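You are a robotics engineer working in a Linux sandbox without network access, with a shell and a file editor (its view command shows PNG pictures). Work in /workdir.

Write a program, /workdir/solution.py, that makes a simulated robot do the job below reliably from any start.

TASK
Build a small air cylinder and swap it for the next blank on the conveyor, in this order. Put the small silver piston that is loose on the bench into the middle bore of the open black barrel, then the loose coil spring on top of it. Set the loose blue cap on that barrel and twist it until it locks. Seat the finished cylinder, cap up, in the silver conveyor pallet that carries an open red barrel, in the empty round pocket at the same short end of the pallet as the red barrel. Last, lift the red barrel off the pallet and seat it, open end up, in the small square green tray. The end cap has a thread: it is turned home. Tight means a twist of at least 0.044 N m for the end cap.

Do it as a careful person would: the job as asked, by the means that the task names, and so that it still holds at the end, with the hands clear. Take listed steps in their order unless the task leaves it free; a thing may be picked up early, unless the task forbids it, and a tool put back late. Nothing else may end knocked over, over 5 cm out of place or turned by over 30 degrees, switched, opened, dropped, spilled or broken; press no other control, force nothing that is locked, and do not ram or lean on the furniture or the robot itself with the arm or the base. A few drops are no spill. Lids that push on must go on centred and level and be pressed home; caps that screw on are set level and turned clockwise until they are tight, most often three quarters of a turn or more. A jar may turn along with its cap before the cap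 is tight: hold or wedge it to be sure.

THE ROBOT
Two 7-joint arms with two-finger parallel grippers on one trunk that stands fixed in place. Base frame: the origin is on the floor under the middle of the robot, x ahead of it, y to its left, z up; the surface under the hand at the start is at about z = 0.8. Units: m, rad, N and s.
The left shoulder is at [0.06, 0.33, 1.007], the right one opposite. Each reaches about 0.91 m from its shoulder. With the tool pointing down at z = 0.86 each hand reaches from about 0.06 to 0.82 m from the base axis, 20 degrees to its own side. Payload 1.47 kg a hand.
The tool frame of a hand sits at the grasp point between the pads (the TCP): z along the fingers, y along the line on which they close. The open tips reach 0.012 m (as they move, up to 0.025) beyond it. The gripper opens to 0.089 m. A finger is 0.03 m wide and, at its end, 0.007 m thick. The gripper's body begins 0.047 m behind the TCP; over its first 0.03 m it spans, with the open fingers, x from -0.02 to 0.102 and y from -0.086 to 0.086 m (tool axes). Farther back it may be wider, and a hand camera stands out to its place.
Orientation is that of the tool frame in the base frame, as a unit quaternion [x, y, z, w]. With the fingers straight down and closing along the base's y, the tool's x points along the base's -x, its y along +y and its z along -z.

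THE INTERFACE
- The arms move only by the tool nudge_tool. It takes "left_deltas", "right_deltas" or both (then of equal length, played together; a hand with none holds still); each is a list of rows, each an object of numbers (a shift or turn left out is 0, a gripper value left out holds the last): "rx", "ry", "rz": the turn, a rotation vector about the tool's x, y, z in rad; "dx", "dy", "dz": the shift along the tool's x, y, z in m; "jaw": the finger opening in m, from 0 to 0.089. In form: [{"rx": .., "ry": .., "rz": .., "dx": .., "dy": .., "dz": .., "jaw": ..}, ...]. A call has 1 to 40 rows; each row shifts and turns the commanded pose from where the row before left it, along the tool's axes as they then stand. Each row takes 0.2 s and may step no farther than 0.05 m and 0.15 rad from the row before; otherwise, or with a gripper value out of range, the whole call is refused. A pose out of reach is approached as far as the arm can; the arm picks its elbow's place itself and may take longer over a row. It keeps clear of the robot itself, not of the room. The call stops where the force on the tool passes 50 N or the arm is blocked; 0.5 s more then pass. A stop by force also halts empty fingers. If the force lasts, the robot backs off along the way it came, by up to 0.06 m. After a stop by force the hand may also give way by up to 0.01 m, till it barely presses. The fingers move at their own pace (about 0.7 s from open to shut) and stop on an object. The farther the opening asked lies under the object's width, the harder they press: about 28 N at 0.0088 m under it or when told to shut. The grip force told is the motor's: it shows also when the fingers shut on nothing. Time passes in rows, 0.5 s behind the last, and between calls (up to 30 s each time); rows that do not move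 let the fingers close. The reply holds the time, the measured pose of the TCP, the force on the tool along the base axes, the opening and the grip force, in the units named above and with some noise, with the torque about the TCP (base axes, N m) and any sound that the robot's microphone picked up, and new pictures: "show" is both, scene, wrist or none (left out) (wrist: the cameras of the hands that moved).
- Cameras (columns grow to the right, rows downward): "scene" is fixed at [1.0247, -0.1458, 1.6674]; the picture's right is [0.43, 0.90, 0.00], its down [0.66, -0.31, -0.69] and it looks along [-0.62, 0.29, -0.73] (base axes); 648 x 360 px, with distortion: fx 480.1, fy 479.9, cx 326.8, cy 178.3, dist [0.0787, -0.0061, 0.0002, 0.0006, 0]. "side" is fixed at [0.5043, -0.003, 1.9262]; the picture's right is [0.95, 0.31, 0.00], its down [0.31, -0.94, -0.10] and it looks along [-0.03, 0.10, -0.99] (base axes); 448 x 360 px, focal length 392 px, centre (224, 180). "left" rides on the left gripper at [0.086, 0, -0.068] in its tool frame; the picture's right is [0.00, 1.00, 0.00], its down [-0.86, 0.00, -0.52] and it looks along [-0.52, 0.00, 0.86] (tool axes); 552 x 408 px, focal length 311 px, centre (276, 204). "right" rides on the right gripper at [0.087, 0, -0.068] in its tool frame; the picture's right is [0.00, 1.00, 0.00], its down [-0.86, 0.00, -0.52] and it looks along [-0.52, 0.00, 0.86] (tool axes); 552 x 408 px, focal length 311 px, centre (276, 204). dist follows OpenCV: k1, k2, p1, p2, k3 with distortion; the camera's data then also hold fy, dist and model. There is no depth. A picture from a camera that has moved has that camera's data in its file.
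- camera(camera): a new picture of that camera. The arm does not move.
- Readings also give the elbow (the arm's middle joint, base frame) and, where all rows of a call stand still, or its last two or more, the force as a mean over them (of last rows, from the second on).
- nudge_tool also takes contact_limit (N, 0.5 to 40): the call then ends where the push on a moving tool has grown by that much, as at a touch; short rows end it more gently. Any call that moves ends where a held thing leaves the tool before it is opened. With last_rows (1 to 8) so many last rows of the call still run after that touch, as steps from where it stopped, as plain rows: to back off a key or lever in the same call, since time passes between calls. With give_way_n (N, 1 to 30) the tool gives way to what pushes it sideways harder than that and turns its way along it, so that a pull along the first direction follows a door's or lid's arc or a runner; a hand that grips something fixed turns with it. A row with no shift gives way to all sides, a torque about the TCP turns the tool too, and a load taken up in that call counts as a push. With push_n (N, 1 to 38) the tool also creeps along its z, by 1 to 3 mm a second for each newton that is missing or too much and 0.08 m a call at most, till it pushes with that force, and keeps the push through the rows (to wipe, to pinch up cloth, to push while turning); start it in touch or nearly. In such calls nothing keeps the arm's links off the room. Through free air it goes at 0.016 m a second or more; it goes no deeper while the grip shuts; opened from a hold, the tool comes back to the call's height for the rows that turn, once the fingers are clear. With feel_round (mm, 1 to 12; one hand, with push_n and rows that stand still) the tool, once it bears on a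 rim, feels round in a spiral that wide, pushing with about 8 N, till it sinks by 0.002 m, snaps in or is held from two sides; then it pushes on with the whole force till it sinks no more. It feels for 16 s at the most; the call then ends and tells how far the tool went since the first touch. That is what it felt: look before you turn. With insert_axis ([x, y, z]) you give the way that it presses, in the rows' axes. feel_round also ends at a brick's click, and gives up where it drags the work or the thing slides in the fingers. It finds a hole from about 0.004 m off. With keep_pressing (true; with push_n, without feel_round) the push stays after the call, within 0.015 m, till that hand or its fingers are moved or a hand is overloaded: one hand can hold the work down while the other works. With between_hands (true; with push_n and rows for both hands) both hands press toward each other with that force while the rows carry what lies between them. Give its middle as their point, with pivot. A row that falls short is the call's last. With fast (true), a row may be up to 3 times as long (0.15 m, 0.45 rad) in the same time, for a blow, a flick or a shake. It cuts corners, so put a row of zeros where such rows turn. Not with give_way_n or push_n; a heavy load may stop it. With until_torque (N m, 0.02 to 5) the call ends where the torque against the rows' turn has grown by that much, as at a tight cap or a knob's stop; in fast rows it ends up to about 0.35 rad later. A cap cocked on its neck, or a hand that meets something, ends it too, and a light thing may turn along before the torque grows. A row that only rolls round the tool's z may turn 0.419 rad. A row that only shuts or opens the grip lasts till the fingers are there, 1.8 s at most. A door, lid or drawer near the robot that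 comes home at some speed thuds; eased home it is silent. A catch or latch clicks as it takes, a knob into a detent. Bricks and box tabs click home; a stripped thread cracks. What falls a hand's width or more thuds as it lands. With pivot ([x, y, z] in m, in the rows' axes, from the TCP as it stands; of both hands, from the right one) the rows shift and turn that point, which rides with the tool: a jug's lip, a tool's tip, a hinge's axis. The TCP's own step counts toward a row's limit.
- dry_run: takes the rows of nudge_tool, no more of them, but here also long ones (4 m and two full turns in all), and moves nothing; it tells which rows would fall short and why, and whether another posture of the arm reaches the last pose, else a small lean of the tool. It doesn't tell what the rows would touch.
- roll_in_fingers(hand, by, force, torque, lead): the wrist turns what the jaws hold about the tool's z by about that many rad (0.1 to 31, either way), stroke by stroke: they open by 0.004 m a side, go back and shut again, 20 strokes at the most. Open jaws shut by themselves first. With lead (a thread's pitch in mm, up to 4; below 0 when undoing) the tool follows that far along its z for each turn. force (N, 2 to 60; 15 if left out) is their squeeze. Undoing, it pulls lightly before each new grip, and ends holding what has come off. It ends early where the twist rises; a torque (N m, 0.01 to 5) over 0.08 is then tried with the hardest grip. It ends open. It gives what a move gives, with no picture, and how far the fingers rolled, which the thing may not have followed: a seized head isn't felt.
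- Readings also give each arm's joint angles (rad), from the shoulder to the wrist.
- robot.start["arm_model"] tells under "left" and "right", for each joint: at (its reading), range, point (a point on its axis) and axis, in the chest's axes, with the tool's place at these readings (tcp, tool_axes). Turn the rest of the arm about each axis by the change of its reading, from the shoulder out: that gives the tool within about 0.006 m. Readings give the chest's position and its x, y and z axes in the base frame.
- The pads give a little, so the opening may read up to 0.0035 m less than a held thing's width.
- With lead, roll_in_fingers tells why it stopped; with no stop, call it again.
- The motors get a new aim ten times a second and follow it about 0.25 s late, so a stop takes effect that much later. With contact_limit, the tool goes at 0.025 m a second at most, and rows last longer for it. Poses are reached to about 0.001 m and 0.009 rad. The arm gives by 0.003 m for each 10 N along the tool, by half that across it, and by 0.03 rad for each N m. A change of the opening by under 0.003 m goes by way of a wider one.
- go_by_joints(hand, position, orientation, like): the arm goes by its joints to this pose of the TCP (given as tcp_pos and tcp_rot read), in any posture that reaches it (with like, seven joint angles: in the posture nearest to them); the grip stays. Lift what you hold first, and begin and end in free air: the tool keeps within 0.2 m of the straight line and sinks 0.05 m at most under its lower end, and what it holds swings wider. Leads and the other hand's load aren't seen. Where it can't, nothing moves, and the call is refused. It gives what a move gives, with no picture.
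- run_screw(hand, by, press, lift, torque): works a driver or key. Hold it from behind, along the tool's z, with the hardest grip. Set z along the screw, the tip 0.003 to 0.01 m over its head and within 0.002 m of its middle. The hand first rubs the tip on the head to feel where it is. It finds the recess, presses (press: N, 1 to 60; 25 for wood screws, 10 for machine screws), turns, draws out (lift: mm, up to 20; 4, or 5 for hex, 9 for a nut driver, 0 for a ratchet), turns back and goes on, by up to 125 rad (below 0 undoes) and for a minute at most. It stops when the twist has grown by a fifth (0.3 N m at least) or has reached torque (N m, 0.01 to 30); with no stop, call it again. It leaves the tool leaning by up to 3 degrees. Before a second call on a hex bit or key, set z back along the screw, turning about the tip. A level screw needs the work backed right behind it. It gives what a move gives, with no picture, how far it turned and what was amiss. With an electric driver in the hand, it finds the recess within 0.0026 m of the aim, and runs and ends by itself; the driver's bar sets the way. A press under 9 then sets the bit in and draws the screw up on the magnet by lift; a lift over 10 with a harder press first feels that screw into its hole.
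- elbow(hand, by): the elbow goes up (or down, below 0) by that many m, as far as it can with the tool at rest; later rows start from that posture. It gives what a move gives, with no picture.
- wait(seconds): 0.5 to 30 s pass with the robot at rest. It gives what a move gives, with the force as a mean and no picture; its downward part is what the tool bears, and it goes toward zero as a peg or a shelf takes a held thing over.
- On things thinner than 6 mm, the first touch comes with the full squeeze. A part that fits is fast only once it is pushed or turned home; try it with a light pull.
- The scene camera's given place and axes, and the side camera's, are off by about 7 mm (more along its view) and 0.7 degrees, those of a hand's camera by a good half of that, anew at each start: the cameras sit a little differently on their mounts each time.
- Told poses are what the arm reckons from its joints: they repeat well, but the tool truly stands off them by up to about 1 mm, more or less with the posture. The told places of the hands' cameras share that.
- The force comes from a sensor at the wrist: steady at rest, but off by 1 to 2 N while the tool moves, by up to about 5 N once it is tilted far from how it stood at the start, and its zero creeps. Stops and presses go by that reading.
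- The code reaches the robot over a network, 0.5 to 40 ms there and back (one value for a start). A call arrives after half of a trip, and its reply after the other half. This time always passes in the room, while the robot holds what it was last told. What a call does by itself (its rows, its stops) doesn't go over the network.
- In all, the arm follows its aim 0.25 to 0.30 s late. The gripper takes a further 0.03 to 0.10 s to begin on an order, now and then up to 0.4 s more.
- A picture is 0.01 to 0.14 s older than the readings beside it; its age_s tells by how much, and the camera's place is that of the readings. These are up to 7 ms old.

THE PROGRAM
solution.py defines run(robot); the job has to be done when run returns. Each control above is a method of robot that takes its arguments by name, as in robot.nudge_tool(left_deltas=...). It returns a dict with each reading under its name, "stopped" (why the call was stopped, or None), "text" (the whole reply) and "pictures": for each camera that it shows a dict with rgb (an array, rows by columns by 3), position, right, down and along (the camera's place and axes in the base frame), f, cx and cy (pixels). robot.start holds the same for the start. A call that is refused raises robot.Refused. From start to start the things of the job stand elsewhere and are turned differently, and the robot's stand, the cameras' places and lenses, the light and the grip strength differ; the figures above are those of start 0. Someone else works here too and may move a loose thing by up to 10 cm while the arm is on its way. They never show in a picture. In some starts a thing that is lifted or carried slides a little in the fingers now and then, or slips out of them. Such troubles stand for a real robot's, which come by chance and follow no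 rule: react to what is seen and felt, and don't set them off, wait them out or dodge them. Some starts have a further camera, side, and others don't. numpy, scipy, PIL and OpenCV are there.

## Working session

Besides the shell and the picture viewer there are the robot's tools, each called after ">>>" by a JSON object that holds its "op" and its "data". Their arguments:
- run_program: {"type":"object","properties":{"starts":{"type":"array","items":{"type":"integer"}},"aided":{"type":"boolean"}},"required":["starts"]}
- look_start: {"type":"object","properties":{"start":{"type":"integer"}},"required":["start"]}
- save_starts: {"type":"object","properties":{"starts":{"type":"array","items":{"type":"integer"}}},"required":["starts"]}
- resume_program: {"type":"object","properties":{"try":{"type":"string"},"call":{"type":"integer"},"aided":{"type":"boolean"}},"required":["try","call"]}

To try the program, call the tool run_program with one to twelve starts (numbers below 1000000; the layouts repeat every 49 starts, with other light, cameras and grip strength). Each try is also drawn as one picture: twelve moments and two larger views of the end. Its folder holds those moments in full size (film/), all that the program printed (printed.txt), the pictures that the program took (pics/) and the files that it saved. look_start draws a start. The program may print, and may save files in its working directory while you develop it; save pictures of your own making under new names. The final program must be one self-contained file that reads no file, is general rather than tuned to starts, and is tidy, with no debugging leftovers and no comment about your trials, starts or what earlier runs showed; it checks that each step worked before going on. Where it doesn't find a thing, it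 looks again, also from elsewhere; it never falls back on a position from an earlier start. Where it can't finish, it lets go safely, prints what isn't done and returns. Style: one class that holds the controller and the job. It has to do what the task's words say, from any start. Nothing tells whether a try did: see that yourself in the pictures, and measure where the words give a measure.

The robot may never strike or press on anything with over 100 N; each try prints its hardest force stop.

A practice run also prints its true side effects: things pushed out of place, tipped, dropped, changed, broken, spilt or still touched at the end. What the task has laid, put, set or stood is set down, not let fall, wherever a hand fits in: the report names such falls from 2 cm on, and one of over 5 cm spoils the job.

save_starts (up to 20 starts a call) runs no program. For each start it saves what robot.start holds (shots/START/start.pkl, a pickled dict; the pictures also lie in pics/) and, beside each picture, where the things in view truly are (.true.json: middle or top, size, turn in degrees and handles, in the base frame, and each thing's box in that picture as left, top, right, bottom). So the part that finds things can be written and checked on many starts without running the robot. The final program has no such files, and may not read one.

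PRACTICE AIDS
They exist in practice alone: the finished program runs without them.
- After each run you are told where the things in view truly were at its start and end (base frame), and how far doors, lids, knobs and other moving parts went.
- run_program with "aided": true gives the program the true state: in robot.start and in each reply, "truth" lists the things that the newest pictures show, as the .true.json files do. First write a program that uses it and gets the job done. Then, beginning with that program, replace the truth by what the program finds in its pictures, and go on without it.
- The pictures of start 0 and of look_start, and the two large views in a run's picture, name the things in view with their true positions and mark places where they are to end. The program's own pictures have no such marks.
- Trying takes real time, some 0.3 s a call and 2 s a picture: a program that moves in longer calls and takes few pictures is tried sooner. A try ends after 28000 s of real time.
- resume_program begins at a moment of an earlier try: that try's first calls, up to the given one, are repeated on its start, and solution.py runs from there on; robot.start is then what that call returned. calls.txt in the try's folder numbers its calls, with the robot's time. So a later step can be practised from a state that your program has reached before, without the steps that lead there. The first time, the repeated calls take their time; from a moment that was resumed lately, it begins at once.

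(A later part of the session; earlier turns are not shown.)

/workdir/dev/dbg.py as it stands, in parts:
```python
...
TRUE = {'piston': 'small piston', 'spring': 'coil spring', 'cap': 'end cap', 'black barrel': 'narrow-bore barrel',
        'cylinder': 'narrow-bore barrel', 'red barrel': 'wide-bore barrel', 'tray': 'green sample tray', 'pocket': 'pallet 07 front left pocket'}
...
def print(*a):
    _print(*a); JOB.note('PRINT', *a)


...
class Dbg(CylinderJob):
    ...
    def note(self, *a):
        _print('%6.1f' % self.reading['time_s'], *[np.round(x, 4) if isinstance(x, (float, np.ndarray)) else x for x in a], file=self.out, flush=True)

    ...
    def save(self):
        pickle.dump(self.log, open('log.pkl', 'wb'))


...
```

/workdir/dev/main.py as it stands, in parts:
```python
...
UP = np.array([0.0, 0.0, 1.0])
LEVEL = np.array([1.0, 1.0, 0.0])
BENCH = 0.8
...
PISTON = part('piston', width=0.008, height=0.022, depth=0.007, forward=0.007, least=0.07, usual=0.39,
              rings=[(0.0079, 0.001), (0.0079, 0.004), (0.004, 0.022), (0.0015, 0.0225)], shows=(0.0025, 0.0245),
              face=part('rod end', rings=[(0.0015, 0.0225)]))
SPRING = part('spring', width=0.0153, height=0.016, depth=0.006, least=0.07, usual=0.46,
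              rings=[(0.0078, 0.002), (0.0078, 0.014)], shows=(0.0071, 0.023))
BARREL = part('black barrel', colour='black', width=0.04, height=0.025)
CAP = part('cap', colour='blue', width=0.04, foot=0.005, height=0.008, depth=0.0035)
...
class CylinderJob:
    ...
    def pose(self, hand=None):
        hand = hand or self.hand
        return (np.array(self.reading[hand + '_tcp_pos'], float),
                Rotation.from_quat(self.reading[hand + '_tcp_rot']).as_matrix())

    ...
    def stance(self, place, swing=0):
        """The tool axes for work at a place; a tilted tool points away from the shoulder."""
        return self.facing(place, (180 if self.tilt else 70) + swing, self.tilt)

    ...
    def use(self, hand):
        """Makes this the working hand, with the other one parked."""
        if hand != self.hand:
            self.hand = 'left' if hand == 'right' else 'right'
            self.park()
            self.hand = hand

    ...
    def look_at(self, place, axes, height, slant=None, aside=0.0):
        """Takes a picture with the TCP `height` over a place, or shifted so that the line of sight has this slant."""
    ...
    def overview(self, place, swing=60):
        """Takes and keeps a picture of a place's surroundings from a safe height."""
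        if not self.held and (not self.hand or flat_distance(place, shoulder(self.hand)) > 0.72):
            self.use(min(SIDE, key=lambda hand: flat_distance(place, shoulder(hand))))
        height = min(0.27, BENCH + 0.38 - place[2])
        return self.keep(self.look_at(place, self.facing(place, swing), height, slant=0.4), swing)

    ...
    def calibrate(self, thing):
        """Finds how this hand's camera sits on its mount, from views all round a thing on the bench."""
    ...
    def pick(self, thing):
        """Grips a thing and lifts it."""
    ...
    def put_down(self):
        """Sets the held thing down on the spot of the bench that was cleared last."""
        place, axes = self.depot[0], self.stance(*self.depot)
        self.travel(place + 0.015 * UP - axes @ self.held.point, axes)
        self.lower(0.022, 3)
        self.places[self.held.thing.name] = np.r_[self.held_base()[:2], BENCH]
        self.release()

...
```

>>> {"op": "run_program", "data": {"starts": [4,8,9,10,11,12,13,14,15,17], "aided": true}}

```text
start 4: the program ran to its end; ended at 441 s after 293 calls; force stops 0; side effects: none; picture: runs/021_start4/film.png
truly, at the start (base frame, m): small piston middle [0.259, -0.201, 0.811], turned 147.0 degrees; barrel black top [0.498, -0.182, 0.802], turned -115.0 degrees; coil spring middle [0.319, -0.31, 0.808], turned 136.0 degrees; narrow-bore barrel middle [0.498, -0.182, 0.812], turned -78.0 degrees; pallet 07 front left pocket top [0.711, 0.274, 0.965], turned -90.0 degrees; wide-bore barrel middle [0.711, 0.208, 0.977], turned -80.0 degrees; green sample tray top [0.571, -0.031, 0.804], turned -177.0 degrees; end cap middle [0.347, -0.2, 0.804], turned -90.0 degrees; relay module middle [0.517, -0.125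, 0.821], turned -78.0 degrees; green sample tray middle [0.571, -0.031, 0.805], turned -177.0 degrees
truly, at the end (base frame, m): small piston middle [0.307, -0.174, 0.806], turned 174.0 degrees; barrel black top [0.498, -0.182, 0.802], turned -115.0 degrees; coil spring middle [0.319, -0.31, 0.808], turned 136.0 degrees; narrow-bore barrel middle [0.498, -0.182, 0.812], turned -78.0 degrees; pallet 07 front left pocket top [0.711, 0.274, 0.965], turned -90.0 degrees; wide-bore barrel middle [0.711, 0.208, 0.977], turned -80.0 degrees; green sample tray top [0.571, -0.031, 0.804], turned -177.0 degrees; belt stop button middle [0.555, -0.493, 0.854], slid to -0.0 (shut 0.0, open 0.003); belt start button middle [0.555, -0.445, 0.854], slid to -0.0 (shut 0.0, open 0.003)
truly, parts that move: left data plug front screw turns from 0 (shut) to 720 (open) degrees: 0 at the start, 0 to 0 on the way, 0 at the end; left data plug back screw turns from 0 (shut) to 720 (open) degrees: 0 at the start, 0 to 0 on the way, 0 at the end; right data plug front screw turns from 0 (shut) to 720 (open) degrees: 0 at the start, 0 to 0 on the way, 0 at the end; belt start button slides from 0 (shut) to 3 (open) mm: -0 at the start, -0 to -0 on the way, -0 at the end; belt stop button slides from 0 (shut) to 3 (open) mm: -0 at the start, -0 to -0 on the way, -0 at the end; main switch turns from 0 (shut) to 90 (open) degrees: 90 at the start, 90 to 90 on the way, 90 at the end; cap feed button slides from 0 (shut) to 3 (open) mm: -0 at the start, -0 to -0 on the way, -0 at the end; circuit breaker turns from 0 (shut) to 50 (open) degrees: 50 at the start, 50 to 50 on the way, 50 at the end
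Trouble: that is the spring, not the piston.
Trouble: the piston slipped out of the fingers.
Trouble: the piston is not where it was seen.
Trouble: the piston is not where it was seen.
Trouble: that is the spring, not the piston.
Trouble: that is the spring, not the piston.
Trouble: that is the spring, not the piston.
Trouble: that is the spring, not the piston.
Trouble: that is the spring, not the piston.
Trouble: that is the spring, not the piston.
Not done: putting the piston into the barrel; putting the spring on the piston; setting the cap on the barrel; tightening the cap; seating the cylinder in the pallet; seating the red barrel in the tray.

start 8: the program ran to its end; ended at 532 s after 348 calls; force stops 0; side effects: none; picture: runs/021_start8/film.png
truly, at the start (base frame, m): small piston middle [0.306, -0.026, 0.811], turned -151.0 degrees; barrel black top [0.454, -0.137, 0.802], turned 110.0 degrees; coil spring middle [0.369, -0.075, 0.808], turned -102.0 degrees; narrow-bore barrel middle [0.454, -0.137, 0.812], turned 147.0 degrees; pallet 07 front left pocket top [0.711, 0.274, 0.965], turned -90.0 degrees; wide-bore barrel middle [0.711, 0.208, 0.977], turned -80.0 degrees; green sample tray top [0.544, -0.07, 0.804], turned 129.0 degrees
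truly, at the end (base frame, m): small piston middle [0.409, -0.258, 0.806], turned 120.0 degrees; barrel black top [0.454, -0.137, 0.802], turned 110.0 degrees; coil spring middle [0.369, -0.075, 0.808], turned -102.0 degrees; narrow-bore barrel middle [0.454, -0.137, 0.812], turned 147.0 degrees; pallet 07 front left pocket top [0.711, 0.274, 0.965], turned -90.0 degrees; wide-bore barrel middle [0.711, 0.208, 0.977], turned -80.0 degrees; green sample tray top [0.544, -0.07, 0.804], turned 129.0 degrees
truly, parts that move: belt start button slides from 0 (shut) to 3 (open) mm: -0 at the start, -0 to -0 on the way, -0 at the end; right data plug front screw turns from 0 (shut) to 720 (open) degrees: 0 at the start, 0 to 0 on the way, 0 at the end; breaker box door turns from 0 (shut) to 100 (open) degrees: 0 at the start, 0 to 0 on the way, 0 at the end; left data plug front screw turns from 0 (shut) to 720 (open) degrees: 0 at the start, 0 to 0 on the way, 0 at the end; cap feed button slides from 0 (shut) to 3 (open) mm: -0 at the start, -0 to -0 on the way, -0 at the end; belt stop button slides from 0 (shut) to 3 (open) mm: -0 at the start, -0 to -0 on the way, -0 at the end; circuit breaker turns from 0 (shut) to 50 (open) degrees: 50 at the start, 50 to 50 on the way, 50 at the end; main switch turns from 0 (shut) to 90 (open) degrees: 90 at the start, 90 to 90 on the way, 90 at the end
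Trouble: that is the spring, not the piston.
Trouble: the piston slipped out of the fingers.
Trouble: the hand was stopped on its way.
Trouble: the piston did not go into the black barrel.
Trouble: the piston slipped out of the fingers.
Trouble: the piston is not where it was seen.
Trouble: the piston is not where it was seen.
Trouble: the piston is not where it was seen.
Trouble: the piston is nowhere to be seen.
Trouble: the piston is not where it was seen.
Not done: putting the piston into the barrel; putting the spring on the piston; setting the cap on the barrel; tightening the cap; seating the cylinder in the pallet; seating the red barrel in the tray.

start 9: the program ran to its end; ended at 311 s after 212 calls; force stops 0; side effects: none; picture: runs/021_start9/film.png
truly, at the start (base frame, m): small piston middle [0.319, -0.275, 0.811], turned 99.0 degrees; barrel black top [0.32, 0.017, 0.802], turned -125.0 degrees; coil spring middle [0.468, -0.252, 0.808], turned 9.0 degrees; narrow-bore barrel middle [0.32, 0.017, 0.812], turned -88.0 degrees; pallet 07 front left pocket top [0.711, 0.274, 0.965], turned -90.0 degrees; wide-bore barrel middle [0.711, 0.208, 0.977], turned -80.0 degrees; green sample tray top [0.566, -0.061, 0.804], turned -53.0 degrees; end cap middle [0.469, -0.2, 0.804], turned -90.0 degrees; green sample tray middle [0.566, -0.061, 0.805], turned -53.0 degrees
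truly, at the end (base frame, m): small piston middle [0.711, 0.274, 0.978], turned -171.0 degrees; barrel black top [0.71, 0.274, 0.967], turned -86.0 degrees; narrow-bore barrel middle [0.71, 0.274, 0.977], turned -49.0 degrees; pallet 07 front left pocket top [0.711, 0.274, 0.965], turned -90.0 degrees; wide-bore barrel middle [0.565, -0.061, 0.816], turned -107.0 degrees; green sample tray top [0.566, -0.061, 0.804], turned -53.0 degrees; cap feed button middle [0.555, -0.541, 0.854], slid to -0.0 (shut 0.0, open 0.003); spring feed button middle [0.555, -0.589, 0.854], slid to -0.0 (shut 0.0, open 0.003); belt stop button middle [0.555, -0.493, 0.854], slid to -0.0 (shut 0.0, open 0.003); belt start button middle [0.555, -0.445, 0.854], slid to -0.0 (shut 0.0, open 0.003)
truly, parts that move: cap feed button slides from 0 (shut) to 3 (open) mm: -0 at the start, -0 to -0 on the way, -0 at the end; spring feed button slides from 0 (shut) to 3 (open) mm: -0 at the start, -0 to -0 on the way, -0 at the end; belt stop button slides from 0 (shut) to 3 (open) mm: -0 at the start, -0 to -0 on the way, -0 at the end; belt start button slides from 0 (shut) to 3 (open) mm: -0 at the start, -0 to -0 on the way, -0 at the end; circuit breaker turns from 0 (shut) to 50 (open) degrees: 50 at the start, 50 to 50 on the way, 50 at the end; breaker box door turns from 0 (shut) to 100 (open) degrees: 0 at the start, 0 to 0 on the way, 0 at the end; left data plug front screw turns from 0 (shut) to 720 (open) degrees: 0 at the start, 0 to 0 on the way, 0 at the end; left data plug back screw turns from 0 (shut) to 720 (open) degrees: 0 at the start, 0 to 0 on the way, 0 at the end
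The job is done.

start 10: the program ran to its end; ended at 1003 s after 613 calls; force stops 0; side effects: none; picture: runs/021_start10/film.png
truly, at the start (base frame, m): small piston middle [0.51, -0.211, 0.811], turned 97.0 degrees; barrel black top [0.442, 0.062, 0.802], turned 113.0 degrees; coil spring middle [0.453, -0.222, 0.808], turned -16.0 degrees; narrow-bore barrel middle [0.442, 0.062, 0.812], turned 150.0 degrees; pallet 07 front left pocket top [0.711, 0.324, 0.965], turned -90.0 degrees; wide-bore barrel middle [0.711, 0.258, 0.977], turned -80.0 degrees; green sample tray top [0.527, 0.05, 0.804], turned 85.0 degrees; end cap middle [0.43, -0.075, 0.804], turned -90.0 degrees; relay module middle [0.6, 0.0, 0.821], turned -78.0 degrees; green sample tray middle [0.527, 0.05, 0.805], turned 85.0 degrees
truly, at the end (base frame, m): small piston middle [0.51, -0.211, 0.811], turned 97.0 degrees; barrel black top [0.442, 0.062, 0.802], turned 113.0 degrees; coil spring middle [0.453, -0.222, 0.808], turned -16.0 degrees; narrow-bore barrel middle [0.442, 0.062, 0.812], turned 150.0 degrees; pallet 07 front left pocket top [0.711, 0.324, 0.965], turned -90.0 degrees; wide-bore barrel middle [0.711, 0.258, 0.977], turned -80.0 degrees; green sample tray top [0.527, 0.05, 0.804], turned 85.0 degrees; spring feed button middle [0.555, -0.539, 0.854], slid to -0.0 (shut 0.0, open 0.003); cap feed button middle [0.555, -0.491, 0.854], slid to -0.0 (shut 0.0, open 0.003); belt stop button middle [0.555, -0.443, 0.854], slid to -0.0 (shut 0.0, open 0.003); emergency stop button middle [0.615, -0.633, 0.877], slid to 0.0 (shut 0.0, open 0.007); belt start button middle [0.555, -0.395, 0.854], slid to -0.0 (shut 0.0, open 0.003)
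truly, parts that move: spring feed button slides from 0 (shut) to 3 (open) mm: -0 at the start, -0 to -0 on the way, -0 at the end; cap feed button slides from 0 (shut) to 3 (open) mm: -0 at the start, -0 to -0 on the way, -0 at the end; belt stop button slides from 0 (shut) to 3 (open) mm: -0 at the start, -0 to -0 on the way, -0 at the end; emergency stop button slides from 0 (shut) to 7 (open) mm: 0 at the start, 0 to 0 on the way, 0 at the end; belt start button slides from 0 (shut) to 3 (open) mm: -0 at the start, -0 to -0 on the way, -0 at the end; left data plug front screw turns from 0 (shut) to 720 (open) degrees: 0 at the start, 0 to 0 on the way, 0 at the end; left data plug back screw turns from 0 (shut) to 720 (open) degrees: 0 at the start, 0 to 0 on the way, 0 at the end; main switch turns from 0 (shut) to 90 (open) degrees: 90 at the start, 90 to 90 on the way, 90 at the end
Trouble: that is the spring, not the piston.
Trouble: a pose is out of reach.
Trouble: the piston is nowhere to be seen.
Trouble: the piston is nowhere to be seen.
Trouble: the piston is not where it was seen.
Trouble: the piston is not where it was seen.
Trouble: the piston is nowhere to be seen.
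Trouble: no hand reaches that far.
Trouble: no hand reaches that far.
Trouble: no hand reaches that far.
Not done: putting the piston into the barrel; putting the spring on the piston; setting the cap on the barrel; tightening the cap; seating the cylinder in the pallet; seating the red barrel in the tray.

start 11: the program ran to its end; ended at 526 s after 348 calls; force stops 0; side effects: cap spare tipped; picture: runs/021_start11/film.png
truly, at the start (base frame, m): small piston middle [0.423, -0.032, 0.811], turned 38.0 degrees; barrel black top [0.343, -0.153, 0.802], turned -163.0 degrees; coil spring middle [0.427, -0.348, 0.808], turned -71.0 degrees; narrow-bore barrel middle [0.343, -0.153, 0.812], turned -126.0 degrees; pallet 07 front left pocket top [0.711, 0.224, 0.965], turned -90.0 degrees; wide-bore barrel middle [0.711, 0.158, 0.977], turned -80.0 degrees; green sample tray top [0.535, -0.093, 0.804], turned -177.0 degrees; end cap middle [0.465, -0.25, 0.804], turned -90.0 degrees; green sample tray middle [0.535, -0.093, 0.805], turned -177.0 degrees
truly, at the end (base frame, m): small piston middle [0.344, -0.152, 0.813], turned 44.0 degrees; barrel black top [0.344, -0.151, 0.802], turned -163.0 degrees; coil spring middle [0.344, -0.151, 0.815], turned -34.0 degrees; narrow-bore barrel middle [0.344, -0.151, 0.812], turned -126.0 degrees; pallet 07 front left pocket top [0.711, 0.224, 0.965], turned -90.0 degrees; wide-bore barrel middle [0.711, 0.158, 0.977], turned -80.0 degrees; green sample tray top [0.535, -0.093, 0.804], turned -177.0 degrees
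truly, parts that move: breaker box door turns from 0 (shut) to 100 (open) degrees: 0 at the start, 0 to 0 on the way, 0 at the end; left data plug front screw turns from 0 (shut) to 720 (open) degrees: 0 at the start, 0 to 0 on the way, 0 at the end; belt start button slides from 0 (shut) to 3 (open) mm: -0 at the start, -0 to -0 on the way, -0 at the end; right data plug front screw turns from 0 (shut) to 720 (open) degrees: 0 at the start, 0 to 0 on the way, 0 at the end; belt stop button slides from 0 (shut) to 3 (open) mm: -0 at the start, -0 to -0 on the way, -0 at the end; main switch turns from 0 (shut) to 90 (open) degrees: 90 at the start, 90 to 90 on the way, 90 at the end; cap feed button slides from 0 (shut) to 3 (open) mm: -0 at the start, -0 to -0 on the way, -0 at the end; belt direction switch turns from 0 (shut) to 90 (open) degrees: 0 at the start, 0 to 0 on the way, 0 at the end
Trouble: the piston is not where it was seen.
Trouble: the cap slipped out of the fingers.
Trouble: the hand was stopped on its way.
Trouble: the cap is not where it was seen.
Trouble: the cap is not where it was seen.
Trouble: the cap is nowhere to be seen.
Trouble: the cap is not where it was seen.
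Trouble: the cap is not where it was seen.
Trouble: a pose is out of reach.
Trouble: the cap is nowhere to be seen.
Trouble: the cap is not where it was seen.
Not done: setting the cap on the barrel; tightening the cap; seating the cylinder in the pallet; seating the red barrel in the tray.

start 12: the program ran to its end; ended at 306 s after 212 calls; force stops 0; side effects: none; picture: runs/021_start12/film.png
truly, at the start (base frame, m): small piston middle [0.449, -0.1, 0.811], turned -112.0 degrees; barrel black top [0.319, -0.016, 0.802], turned 48.0 degrees; coil spring middle [0.435, -0.248, 0.808], turned -130.0 degrees; narrow-bore barrel middle [0.319, -0.016, 0.812], turned 85.0 degrees; pallet 07 front left pocket top [0.711, 0.274, 0.965], turned -90.0 degrees; wide-bore barrel middle [0.711, 0.208, 0.977], turned -80.0 degrees; green sample tray top [0.583, 0.039, 0.804], turned -29.0 degrees
truly, at the end (base frame, m): small piston middle [0.712, 0.274, 0.978], turned -47.0 degrees; barrel black top [0.711, 0.274, 0.967], turned 95.0 degrees; narrow-bore barrel middle [0.711, 0.274, 0.977], turned 132.0 degrees; pallet 07 front left pocket top [0.711, 0.274, 0.965], turned -90.0 degrees; wide-bore barrel middle [0.583, 0.038, 0.816], turned -98.0 degrees; green sample tray top [0.583, 0.039, 0.804], turned -29.0 degrees
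truly, parts that move: breaker box door turns from 0 (shut) to 100 (open) degrees: 0 at the start, 0 to 0 on the way, 0 at the end; circuit breaker turns from 0 (shut) to 50 (open) degrees: 50 at the start, 50 to 50 on the way, 50 at the end; left data plug front screw turns from 0 (shut) to 720 (open) degrees: 0 at the start, 0 to 0 on the way, 0 at the end; left data plug back screw turns from 0 (shut) to 720 (open) degrees: 0 at the start, 0 to 0 on the way, 0 at the end; right data plug front screw turns from 0 (shut) to 720 (open) degrees: 0 at the start, 0 to 0 on the way, 0 at the end; belt start button slides from 0 (shut) to 3 (open) mm: -0 at the start, -0 to -0 on the way, -0 at the end; main switch turns from 0 (shut) to 90 (open) degrees: 90 at the start, 90 to 90 on the way, 90 at the end; belt stop button slides from 0 (shut) to 3 (open) mm: -0 at the start, -0 to -0 on the way, -0 at the end
The job is done.

start 13: the program ran to its end; ended at 293 s after 200 calls; force stops 0; side effects: none; picture: runs/021_start13/film.png
truly, at the start (base frame, m): small piston middle [0.462, -0.031, 0.811], turned -115.0 degrees; barrel black top [0.483, -0.13, 0.802], turned -153.0 degrees; coil spring middle [0.32, 0.003, 0.808], turned 6.0 degrees; narrow-bore barrel middle [0.483, -0.13, 0.812], turned -116.0 degrees; pallet 07 front left pocket top [0.761, 0.274, 0.965], turned -90.0 degrees; wide-bore barrel middle [0.761, 0.208, 0.977], turned -80.0 degrees; green sample tray top [0.567, -0.234, 0.804], turned 48.0 degrees; end cap middle [0.428, -0.2, 0.804], turned -90.0 degrees
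truly, at the end (base frame, m): small piston middle [0.761, 0.274, 0.978], turned -86.0 degrees; barrel black top [0.761, 0.274, 0.967], turned -117.0 degrees; narrow-bore barrel middle [0.761, 0.274, 0.977], turned -80.0 degrees; pallet 07 front left pocket top [0.761, 0.274, 0.965], turned -90.0 degrees; wide-bore barrel middle [0.567, -0.233, 0.816], turned -118.0 degrees; green sample tray top [0.567, -0.233, 0.804], turned 48.0 degrees
truly, parts that move: breaker box door turns from 0 (shut) to 100 (open) degrees: 0 at the start, 0 to 0 on the way, 0 at the end; belt start button slides from 0 (shut) to 3 (open) mm: -0 at the start, -0 to -0 on the way, -0 at the end; left data plug front screw turns from 0 (shut) to 720 (open) degrees: 0 at the start, 0 to 0 on the way, 0 at the end; right data plug front screw turns from 0 (shut) to 720 (open) degrees: 0 at the start, 0 to 0 on the way, 0 at the end; main switch turns from 0 (shut) to 90 (open) degrees: 90 at the start, 90 to 90 on the way, 90 at the end; belt direction switch turns from 0 (shut) to 90 (open) degrees: 0 at the start, 0 to 0 on the way, 0 at the end; cap feed button slides from 0 (shut) to 3 (open) mm: -0 at the start, -0 to -0 on the way, -0 at the end; circuit breaker turns from 0 (shut) to 50 (open) degrees: 50 at the start, 50 to 50 on the way, 50 at the end
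The job is done.

start 14: the program ran to its end; ended at 221 s after 138 calls; force stops 0; side effects: none; picture: runs/021_start14/film.png
truly, at the start (base frame, m): small piston middle [0.4, -0.29, 0.811], turned 85.0 degrees; barrel black top [0.399, -0.141, 0.802], turned 54.0 degrees; coil spring middle [0.331, -0.286, 0.808], turned 9.0 degrees; narrow-bore barrel middle [0.399, -0.141, 0.812], turned 91.0 degrees; pallet 07 front left pocket top [0.711, 0.274, 0.965], turned -90.0 degrees; wide-bore barrel middle [0.711, 0.208, 0.977], turned -80.0 degrees; green sample tray top [0.544, 0.043, 0.804], turned -173.0 degrees; end cap middle [0.333, -0.2, 0.804], turned -90.0 degrees; relay module middle [0.503, -0.125, 0.821], turned -78.0 degrees
truly, at the end (base frame, m): small piston middle [0.375, -0.241, 0.806], turned 84.0 degrees; barrel black top [0.399, -0.141, 0.802], turned 54.0 degrees; coil spring middle [0.331, -0.286, 0.808], turned 9.0 degrees; narrow-bore barrel middle [0.399, -0.141, 0.812], turned 91.0 degrees; pallet 07 front left pocket top [0.711, 0.274, 0.965], turned -90.0 degrees; wide-bore barrel middle [0.711, 0.208, 0.977], turned -80.0 degrees; green sample tray top [0.544, 0.043, 0.804], turned -173.0 degrees; belt start button middle [0.555, -0.445, 0.854], slid to -0.0 (shut 0.0, open 0.003)
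truly, parts that move: breaker box door turns from 0 (shut) to 100 (open) degrees: 0 at the start, 0 to 0 on the way, 0 at the end; belt start button slides from 0 (shut) to 3 (open) mm: -0 at the start, -0 to -0 on the way, -0 at the end; left data plug front screw turns from 0 (shut) to 720 (open) degrees: 0 at the start, 0 to 0 on the way, 0 at the end; main switch turns from 0 (shut) to 90 (open) degrees: 90 at the start, 90 to 90 on the way, 90 at the end; belt stop button slides from 0 (shut) to 3 (open) mm: -0 at the start, -0 to -0 on the way, -0 at the end; cap feed button slides from 0 (shut) to 3 (open) mm: -0 at the start, -0 to -0 on the way, -0 at the end; right data plug front screw turns from 0 (shut) to 720 (open) degrees: 0 at the start, 0 to 0 on the way, 0 at the end; right data plug back screw turns from 0 (shut) to 720 (open) degrees: 0 at the start, 0 to 0 on the way, 0 at the end
Trouble: that is the spring, not the piston.
Trouble: the piston slipped out of the fingers.
Trouble: the piston is not where it was seen.
Trouble: a pose is out of reach.
Trouble: a pose is out of reach.
Trouble: a pose is out of reach.
Trouble: a pose is out of reach.
Trouble: a pose is out of reach.
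Trouble: a pose is out of reach.
Trouble: a pose is out of reach.
Not done: putting the piston into the barrel; putting the spring on the piston; setting the cap on the barrel; tightening the cap; seating the cylinder in the pallet; seating the red barrel in the tray.

start 15: the program ran to its end; ended at 552 s after 404 calls; force stops 0; side effects: none; picture: runs/021_start15/film.png
truly, at the start (base frame, m): small piston middle [0.489, -0.208, 0.811], turned -62.0 degrees; barrel black top [0.362, -0.083, 0.802], turned 114.0 degrees; coil spring middle [0.456, -0.017, 0.808], turned 127.0 degrees; narrow-bore barrel middle [0.362, -0.083, 0.812], turned 151.0 degrees; pallet 07 front left pocket top [0.711, 0.274, 0.965], turned -90.0 degrees; wide-bore barrel middle [0.711, 0.208, 0.977], turned -80.0 degrees; green sample tray top [0.518, 0.047, 0.804], turned 67.0 degrees; end cap middle [0.43, -0.164, 0.804], turned -90.0 degrees; green sample tray middle [0.518, 0.047, 0.805], turned 67.0 degrees
truly, at the end (base frame, m): barrel black top [0.711, 0.274, 0.967], turned 128.0 degrees; narrow-bore barrel middle [0.711, 0.274, 0.977], turned 165.0 degrees; pallet 07 front left pocket top [0.711, 0.274, 0.965], turned -90.0 degrees; wide-bore barrel middle [0.516, 0.05, 0.816], turned -102.0 degrees; green sample tray top [0.515, 0.05, 0.804], turned 66.0 degrees; belt stop button middle [0.555, -0.493, 0.854], slid to -0.0 (shut 0.0, open 0.003); belt start button middle [0.555, -0.445, 0.854], slid to -0.0 (shut 0.0, open 0.003)
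truly, parts that move: left data plug front screw turns from 0 (shut) to 720 (open) degrees: 0 at the start, 0 to 0 on the way, 0 at the end; breaker box door turns from 0 (shut) to 100 (open) degrees: 0 at the start, 0 to 0 on the way, 0 at the end; belt start button slides from 0 (shut) to 3 (open) mm: -0 at the start, -0 to -0 on the way, -0 at the end; right data plug front screw turns from 0 (shut) to 720 (open) degrees: 0 at the start, 0 to 0 on the way, 0 at the end; belt stop button slides from 0 (shut) to 3 (open) mm: -0 at the start, -0 to -0 on the way, -0 at the end; main switch turns from 0 (shut) to 90 (open) degrees: 90 at the start, 90 to 90 on the way, 90 at the end; right data plug back screw turns from 0 (shut) to 720 (open) degrees: 0 at the start, 0 to 0 on the way, 0 at the end; belt direction switch turns from 0 (shut) to 90 (open) degrees: 0 at the start, 0 to 0 on the way, 0 at the end
Trouble: that is the spring, not the piston.
Trouble: the cylinder did not go into the pocket.
Trouble: the cylinder did not go into the pocket.
Trouble: the red barrel did not go into the tray.
Trouble: the red barrel slid in the fingers.
The job is done.

start 17: the program ran to its end; ended at 325 s after 251 calls; force stops 0; side effects: none; picture: runs/021_start17/film.png
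truly, at the start (base frame, m): small piston middle [0.258, -0.13, 0.811], turned -31.0 degrees; barrel black top [0.31, 0.006, 0.802], turned 62.0 degrees; coil spring middle [0.486, -0.313, 0.808], turned 99.0 degrees; narrow-bore barrel middle [0.31, 0.006, 0.812], turned 99.0 degrees; pallet 07 front left pocket top [0.711, 0.274, 0.965], turned -90.0 degrees; wide-bore barrel middle [0.711, 0.208, 0.977], turned -80.0 degrees; green sample tray top [0.506, -0.187, 0.804], turned -47.0 degrees
truly, at the end (base frame, m): small piston middle [0.311, 0.008, 0.813], turned -3.0 degrees; barrel black top [0.311, 0.007, 0.802], turned 62.0 degrees; coil spring middle [0.311, 0.007, 0.815], turned 178.0 degrees; narrow-bore barrel middle [0.311, 0.007, 0.812], turned 99.0 degrees; pallet 07 front left pocket top [0.711, 0.274, 0.965], turned -90.0 degrees; wide-bore barrel middle [0.711, 0.208, 0.977], turned -80.0 degrees; green sample tray top [0.506, -0.187, 0.804], turned -47.0 degrees; spring feed button middle [0.555, -0.589, 0.854], slid to -0.0 (shut 0.0, open 0.003); belt stop button middle [0.555, -0.493, 0.854], slid to -0.0 (shut 0.0, open 0.003); belt start button middle [0.555, -0.445, 0.854], slid to -0.0 (shut 0.0, open 0.003)
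truly, parts that move: cap feed button slides from 0 (shut) to 3 (open) mm: -0 at the start, -0 to -0 on the way, -0 at the end; spring feed button slides from 0 (shut) to 3 (open) mm: -0 at the start, -0 to -0 on the way, -0 at the end; belt stop button slides from 0 (shut) to 3 (open) mm: -0 at the start, -0 to -0 on the way, -0 at the end; belt start button slides from 0 (shut) to 3 (open) mm: -0 at the start, -0 to -0 on the way, -0 at the end; breaker box door turns from 0 (shut) to 100 (open) degrees: 0 at the start, 0 to 0 on the way, 0 at the end; circuit breaker turns from 0 (shut) to 50 (open) degrees: 50 at the start, 50 to 50 on the way, 50 at the end; main switch turns from 0 (shut) to 90 (open) degrees: 90 at the start, 90 to 90 on the way, 90 at the end; belt direction switch turns from 0 (shut) to 90 (open) degrees: 0 at the start, 0 to 0 on the way, 0 at the end
Trouble: that is the spring, not the piston.
Trouble: the spring slipped out of the fingers.
Trouble: the cap slipped out of the fingers.
Trouble: no hand reaches that far.
Trouble: no hand reaches that far.
Trouble: no hand reaches that far.
Trouble: no hand reaches that far.
Trouble: no hand reaches that far.
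Trouble: no hand reaches that far.
Trouble: no hand reaches that far.
Trouble: no hand reaches that far.
Trouble: no hand reaches that far.
Not done: setting the cap on the barrel; tightening the cap; seating the cylinder in the pallet; seating the red barrel in the tray.
```

```bash
cd /workdir && for s in 4 8 11 14 17; do echo "== $s"; grep -n "slipped" -B5 -A1 runs/021_start$s/say.txt | grep -v "located\|roomiest" | cut -c1-250; done
```

```text
== 4
27-  53.5 PICKED piston call 38 right [0.2515, -0.2017, 0.8708] F [-0.2, -0.5, -0.1] jaw 0.0079 28.6 
28-  56.5 STOP call 40 right [0.3843, -0.2081, 0.8939] F [0.5, -0.3, 0.4] jaw 0.0 22.7 stopped in row 9 (right hand): the held thing left the tool; the commanded pose is now the measured one
30:  56.5 PRINT Trouble: the piston slipped out of the fingers.
31-  59.9 look 14 locate<in_bore<load call 43
== 8
21-  34.1    found piston [ 0.307  -0.0262  0.8   ] off [ 1.  -0.2] tilt 0
22-  37.4 look 11 locate<pick<take_for call 29
23-  40.4 look 12 locate<pick<take_for call 31
24-  41.8 look 13 locate<pick<take_for call 33
26:  49.8 PRINT Trouble: the piston slipped out of the fingers.
27-  50.8 STOP call 39 right [0.312, -0.0299, 0.8782] F [-0.2, -0.2, 0.7] jaw 0.0 23.1 stopped in row 2 (right hand): the held thing left the tool; the commanded pose is now the measured one
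--
65- 138.6    in hand [ 1.6  0.7 -0. ] 0.61
66- 144.4    centred in 2 [-0.1 -0.1]
67- 145.7    PECK piston True z 24.8 F [-0.3, -0.2, 0.3] call 112
68- 148.6 STOP call 115 right [0.4865, -0.1686, 0.8956] F [-0.3, 0.2, 0.2] jaw 0.0 20.5 stopped in row 4 (right hand): the held thing left the tool; the commanded pose is now the measured one
70: 148.6 PRINT Trouble: the piston slipped out of the fingers.
71- 150.7 look 27 locate<in_bore<load call 118
== 11
73- 156.2 look 27 locate<pick<take_for call 124
75- 161.5    top -0.3636
76- 167.7 PICKED cap call 132 right [0.4646, -0.2513, 0.8577] F [0.4, 0.1, -0.1] jaw 0.0393 21.4 
78: 168.5 PRINT Trouble: the cap slipped out of the fingers.
79- 169.2 STOP call 134 right [0.4649, -0.2507, 0.8789] F [0.4, 0.2, 0.2] jaw 0.0289 0.0 stopped in row 1 (right hand): the held thing left the tool; the commanded pose is now the measured one
== 14
24-  42.0 look 13 locate<pick<take_for call 33
26-  49.5 PICKED piston call 38 right [0.4002, -0.2972, 0.8699] F [0.1, 0.0, -0.4] jaw 0.0079 28.0 
27-  52.5 STOP call 40 right [0.4335, -0.173, 0.8951] F [0.1, 0.5, -0.4] jaw 0.0 22.7 stopped in row 9 (right hand): the held thing left the tool; the commanded pose is now the measured one
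29:  52.5 PRINT Trouble: the piston slipped out of the fingers.
30-  54.6 look 14 locate<in_bore<load call 43
== 17
48- 104.8 look 23 locate<pick<take_for call 71
50- 111.7 PICKED spring call 76 right [0.4865, -0.3135, 0.8653] F [0.0, 0.2, -0.6] jaw 0.015 19.0 
51- 114.5 STOP call 78 right [0.4304, -0.1822, 0.8896] F [-0.5, 1.7, -0.1] jaw 0.0049 0.2 stopped in row 8 (right hand): the held thing left the tool; the commanded pose is now the measured one
53: 114.5 PRINT Trouble: the spring slipped out of the fingers.
54- 118.6 look 24 locate<in_bore<load call 82
--
132- 293.4    in hand [-0.2 -0.1  0. ] 0.81
133- 299.4    centred in 2 [-0. -0.]
134- 300.7    PECK cap True z 26.6 F [0.1, -0.1, 0.1] call 235
135- 303.9 STOP call 238 right [0.3241, 0.0003, 0.8791] F [0.2, -0.4, 0.1] jaw 0.0287 0.0 stopped in row 6 (right hand): the held thing left the tool; the commanded pose is now the measured one
137: 303.9 PRINT Trouble: the cap slipped out of the fingers.
138- 304.9    overview of [ 0.35 -0.3   0.8 ] 60
```

```bash
cd /workdir && sed -n 27,64p runs/021_start8/say.txt | grep -v "overview\|located" | cut -c1-170; echo; sed -n 54,140p runs/021_start17/say.txt | grep "slid\|PECK\|in hand\|PRINT\|bore\|PICK" | cut -c1-120;  echo; grep "slid\|PECK\|in hand\|PRINT\|PICK" runs/021_start15/say.txt | awk '/PICKED cylinder/{f=1} f' | cut -c1-110 | awk '{printf "%s | ", $0; if (NR%3==0) print ""}' | sed 's/  */ /g; s/locate<insert<seat call [0-9]*//g; s/F \[[^|]*//g'
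```

```text
  50.8 STOP call 39 right [0.312, -0.0299, 0.8782] F [-0.2, -0.2, 0.7] jaw 0.0 23.1 stopped in row 2 (right hand): the held thing left the tool; the commanded pose is now
  50.8 PRINT Trouble: the hand was stopped on its way.
  60.0    found piston [ 0.304 -0.027  0.8  ] off [ 1. -0.] tilt 0
  63.2 look 16 locate<pick<take_for call 49
  66.2 look 17 locate<pick<take_for call 51
  67.5 look 18 locate<pick<take_for call 53
  76.6 PICKED piston call 58 right [0.3014, -0.0343, 0.8704] F [0.0, -0.5, 0.0] jaw 0.0077 27.8 
  80.4 look 19 locate<insert<load call 61 slid [-0.3  0.   0.8] 0
  80.4    in hand [0.3 0.3 0. ] 0.44
  86.3    centred in 2 [-0.2 -0. ]
  87.8    PECK piston True z 24.2 F [0.0, -0.1, 0.6] call 67
  90.6 look 20 locate<insert<load call 71 slid [-0.4  0.1  1.8] 0
  90.6    in hand [ 0.8 -0.1  0. ] 0.46
  95.4    centred in 1 [-0.  0.]
  96.7    PECK piston True z 24.5 F [-0.1, -0.1, 0.4] call 76
  99.5 look 21 locate<insert<load call 80 slid [-1.5 -0.3  2.9] 0
  99.5    in hand [1.  0.5 0. ] 0.8
 103.5    PECK piston True z 25.9 F [-0.3, 0.0, 0.3] call 83
 111.5    PECK piston True z 2.8 F [0.0, -0.6, 0.6] call 87
 114.2 PRINT Trouble: the piston did not go into the black barrel.
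 117.9 look 22 locate<in_bore<load call 92
 117.9    in bore False -0.4777
 120.5 look 23 locate<pick<take_for call 94
 123.4 look 24 locate<pick<take_for call 96
 124.8 look 25 locate<pick<take_for call 98
 134.5 PICKED piston call 103 right [0.2987, -0.0326, 0.87] F [-0.2, -0.4, -0.2] jaw 0.0077 28.1 
 138.6 look 26 locate<insert<load call 106 slid [-0.3  0.6  1.7] 0

 118.6 look 24 locate<in_bore<load call 82
 118.6    in bore False 0.1706
 145.3 PICKED spring call 101 right [0.4706, -0.2798, 0.8659] F [-0.2, 0.1, -0.4] jaw 0.015 19.7 
 149.5 look 30 locate<insert<load call 104 slid [1.1 0.2 0.5] 0
 149.5    in hand [-0.  0.  0.] 0.51
 157.6    PECK spring True z 14.8 F [-0.3, 0.1, 0.7] call 109
 161.7 look 31 locate<in_bore<load call 113
 161.7    in bore True 1.0178
 182.5 PICKED cap call 128 right [0.4305, -0.1715, 0.8582] F [0.1, -0.1, -0.5] jaw 0.0399 20.2 
 185.8 look 34 locate<set_cap call 131 slid [ 0.1 -0.1 -0.3] 0
 187.6 look 35 locate<insert<set_cap call 133 slid [ 0.1 -0.1 -0.3] 0
 187.6    in hand [0.3 0.1 0. ] 0.94
 195.2    PECK cap True z 24.6 F [-0.2, -0.1, 0.3] call 139
 198.5 look 36 locate<insert<set_cap call 143 slid [ 0.3  0.1 -0.2] 0
 198.5    in hand [-0.3 -0.1  0. ] 0.89
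 205.0    PECK cap True z 24.2 F [-0.3, -0.3, 0.5] call 148
 208.3 look 37 locate<insert<set_cap call 152 slid [ 0.9 -0.5 -0.5] 1
 208.3    in hand [ 0.3 -0.3 -0. ] 0.93
 215.0    PECK cap True z 24.0 F [-0.2, -0.2, -0.2] call 157
 218.3 look 38 locate<insert<set_cap call 161 slid [ 0.3 -0.4  0.1] 1
 218.3    in hand [0.2 0.3 0. ] 0.92
 228.4    PECK cap True z 24.7 F [0.3, -0.1, 0.1] call 169
 231.7 look 39 locate<insert<set_cap call 173 slid [-0.4 -0.8 -0.1] 1
 231.7    in hand [-0.4 -0.2 -0. ] 0.86
 239.5    PECK cap True z 24.6 F [0.0, -0.1, 0.8] call 179
 244.2 look 40 locate<insert<set_cap call 183 slid [0.  0.1 1.7] 0
 244.2    in hand [ 2.2  0.1 -0. ] 0.99
 252.6    PECK cap True z 26.0 F [-0.1, -0.1, 0.4] call 190
 255.9 look 41 locate<insert<set_cap call 194 slid [-2.1 -0.2  1.4] 0
 255.9    in hand [-0.4 -0.1  0. ] 1.0
 263.1    PECK cap True z 26.0 F [-0.2, -0.2, 0.4] call 200
 266.4 look 42 locate<insert<set_cap call 204 slid [-1.9  0.1  1.4] 1
 266.4    in hand [-0.   0.1 -0. ] 0.94
 277.2    PECK cap True z 26.4 F [0.5, 0.1, 0.3] call 213
 280.5 look 43 locate<insert<set_cap call 217 slid [-1.6 -0.   1.9] 0
 280.5    in hand [-0.   0.2 -0. ] 0.92
 290.1    PECK cap True z 26.2 F [0.2, -0.2, -0.1] call 225
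 293.4 look 44 locate<insert<set_cap call 229 slid [-1.7  0.1  1.5] 0
 293.4    in hand [-0.2 -0.1  0. ] 0.81
 300.7    PECK cap True z 26.6 F [0.1, -0.1, 0.1] call 235
 303.9 PRINT Trouble: the cap slipped out of the fingers.

 236.7 PICKED cylinder call 175 left [0.3653, -0.0726, 0.867] | 243.4 look 39  slid [-3. -0.6 4.6] 3 | 243.4 in hand [1.3 0.1 0.8] 0.97 | 
 247.4 PECK cylinder True z 175.1 | 259.6 PECK cylinder True z 8.0 | 262.3 PRINT Trouble: the cylinder did not go into the pocket. | 
 273.4 PICKED cylinder call 197 left [0.3654, -0.0688, 0.8668] | 280.1 look 41  slid [-2.1 -0. 3.1] 0 | 280.1 in hand [0.3 0.2 0.2] 1.0 | 
 287.8 PECK cylinder True z 174.9 | 291.0 look 42  slid [-3.9 -0.9 3.7] 0 | 291.0 in hand [-0.1 -0. -0.1] 1.0 | 
 302.2 PECK cylinder True z 174.7 | 305.4 look 43  slid [-6. -0.5 5.2] 2 | 305.4 in hand [-0.6 0.1 -0.4] 0.94 | 
 309.7 PECK cylinder True z 178.2 | 321.5 PECK cylinder True z 9.0 | 324.4 PRINT Trouble: the cylinder did not go into the pocket. | 
 334.9 PICKED cylinder call 241 left [0.3599, -0.0687, 0.8672] | 341.6 look 45  slid [-0.6 -1. 1.9] 0 | 341.6 in hand [ 0.3 -0.2 0.2] 0.99 | 
 351.3 PECK cylinder True z 165.0 | 380.7 PICKED red barrel call 270 left [0.7056, 0.2128, 1.0332] | 386.8 look 51  slid [-4.6 -0.7 4.2] 7 | 
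 386.8 in hand [ 0.5 -0.4 0.3] 0.68 | 396.8 PECK red barrel True z 13.4 | 400.1 look 52  slid [-5.9 0. 4.3] 9 | 
 400.1 in hand [-0.4 -0.3 -0.2] 0.74 | 405.8 PECK red barrel True z 13.6 | 410.1 look 53  slid [-5.3 -0. 3.9] 10 | 
 410.1 in hand [-0.1 0.2 -0.1] 0.7 | 416.8 PECK red barrel True z 13.5 | 420.1 look 54  slid [-5.9 -0.2 3.7] 10 | 
 420.1 in hand [ 0.2 -0.1 0.1] 0.71 | 426.8 PECK red barrel True z 13.3 | 430.0 look 55  slid [-5.1 0.1 3.7] 11 | 
 430.0 in hand [0.3 0.1 0.2] 0.73 | 442.2 PECK red barrel True z 13.9 | 445.4 look 56  slid [-6.4 -0. 3.8] 11 | 
 445.4 in hand [-0.5 0.5 -0.3] 0.74 | 457.7 PECK red barrel True z 13.9 | 460.9 look 57  slid [-5.3 -0.5 3.7] 11 | 
 460.9 in hand [ 0.2 -0.1 0.1] 0.73 | 468.7 PECK red barrel True z 13.8 | 472.3 look 58  slid [-5.9 -0.7 4. ] 11 | 
 472.3 in hand [-0.1 -0. -0.1] 0.74 | 476.8 PECK red barrel True z 13.6 | 483.6 PECK red barrel True z 9.5 | 
 486.3 PRINT Trouble: the red barrel did not go into the tray. | 500.5 PICKED red barrel call 368 left [0.3656, -0.0722, 0.8677] | 504.2 look 60  slid [-0.3 -0. 2.8] 0 | 
 504.2 in hand [2.4 0. 0. ] 0.95 | 511.6 PECK red barrel True z 2.9 | 514.3 PRINT Trouble: the red barrel slid in the fingers. | 
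 526.5 PICKED red barrel call 385 left [0.3655, -0.0712, 0.8687] | 530.4 look 62  slid [0.4 0.6 1.5] 0 | 530.4 in hand [ 1.3 -0.2 -0. ] 0.93 | 
 539.0 PECK red barrel True z 5.9 | 552.4 PRINT The job is done. | 
```

```bash
cd /workdir && cat > dev/e10.py <<'E'


class Exp(Dbg):
    def nudge(self, rows, **o):
        return super().nudge(rows, **o)

    def run(self):
        PISTON.depth, PISTON.forward, SPRING.depth, CAP.depth = 0.0172, 0.0, 0.0145, 0.0068
        self.use('right'); self.calibrate(BARREL)
        for thing in (PISTON, SPRING, CAP, PISTON, CAP, SPRING, PISTON):
            try:
                t = self.truth.get((TRUE[thing.name], False))
                if t and t['tilt'] > 20: continue
                if t: self.places[thing.name] = np.r_[t['centre'][:2], BENCH]
                self.pick(thing)
                for k in range(2):
                    self.look_at(self.places[BARREL.name], self.stance(self.places[BARREL.name], 20 * k), 0.09, slant=0.25)
                self.put_down()
            except RuntimeError as e:
                print('Trouble', e); self.goal[self.hand] = self.pose()
                self.overview(self.pose()[0] * LEVEL + BENCH * UP)
                self.note('LIES', self.truth.get((TRUE[thing.name], False)))


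def run(robot):
    global JOB
    JOB = Exp(robot)
    try:
        JOB.run()
    except Exception:
        import traceback; JOB.note(traceback.format_exc())
    finally:
        JOB.save()
E
cat dev/main.py dev/dbg.py dev/e10.py > solution.py
```

```text
(no output)
```

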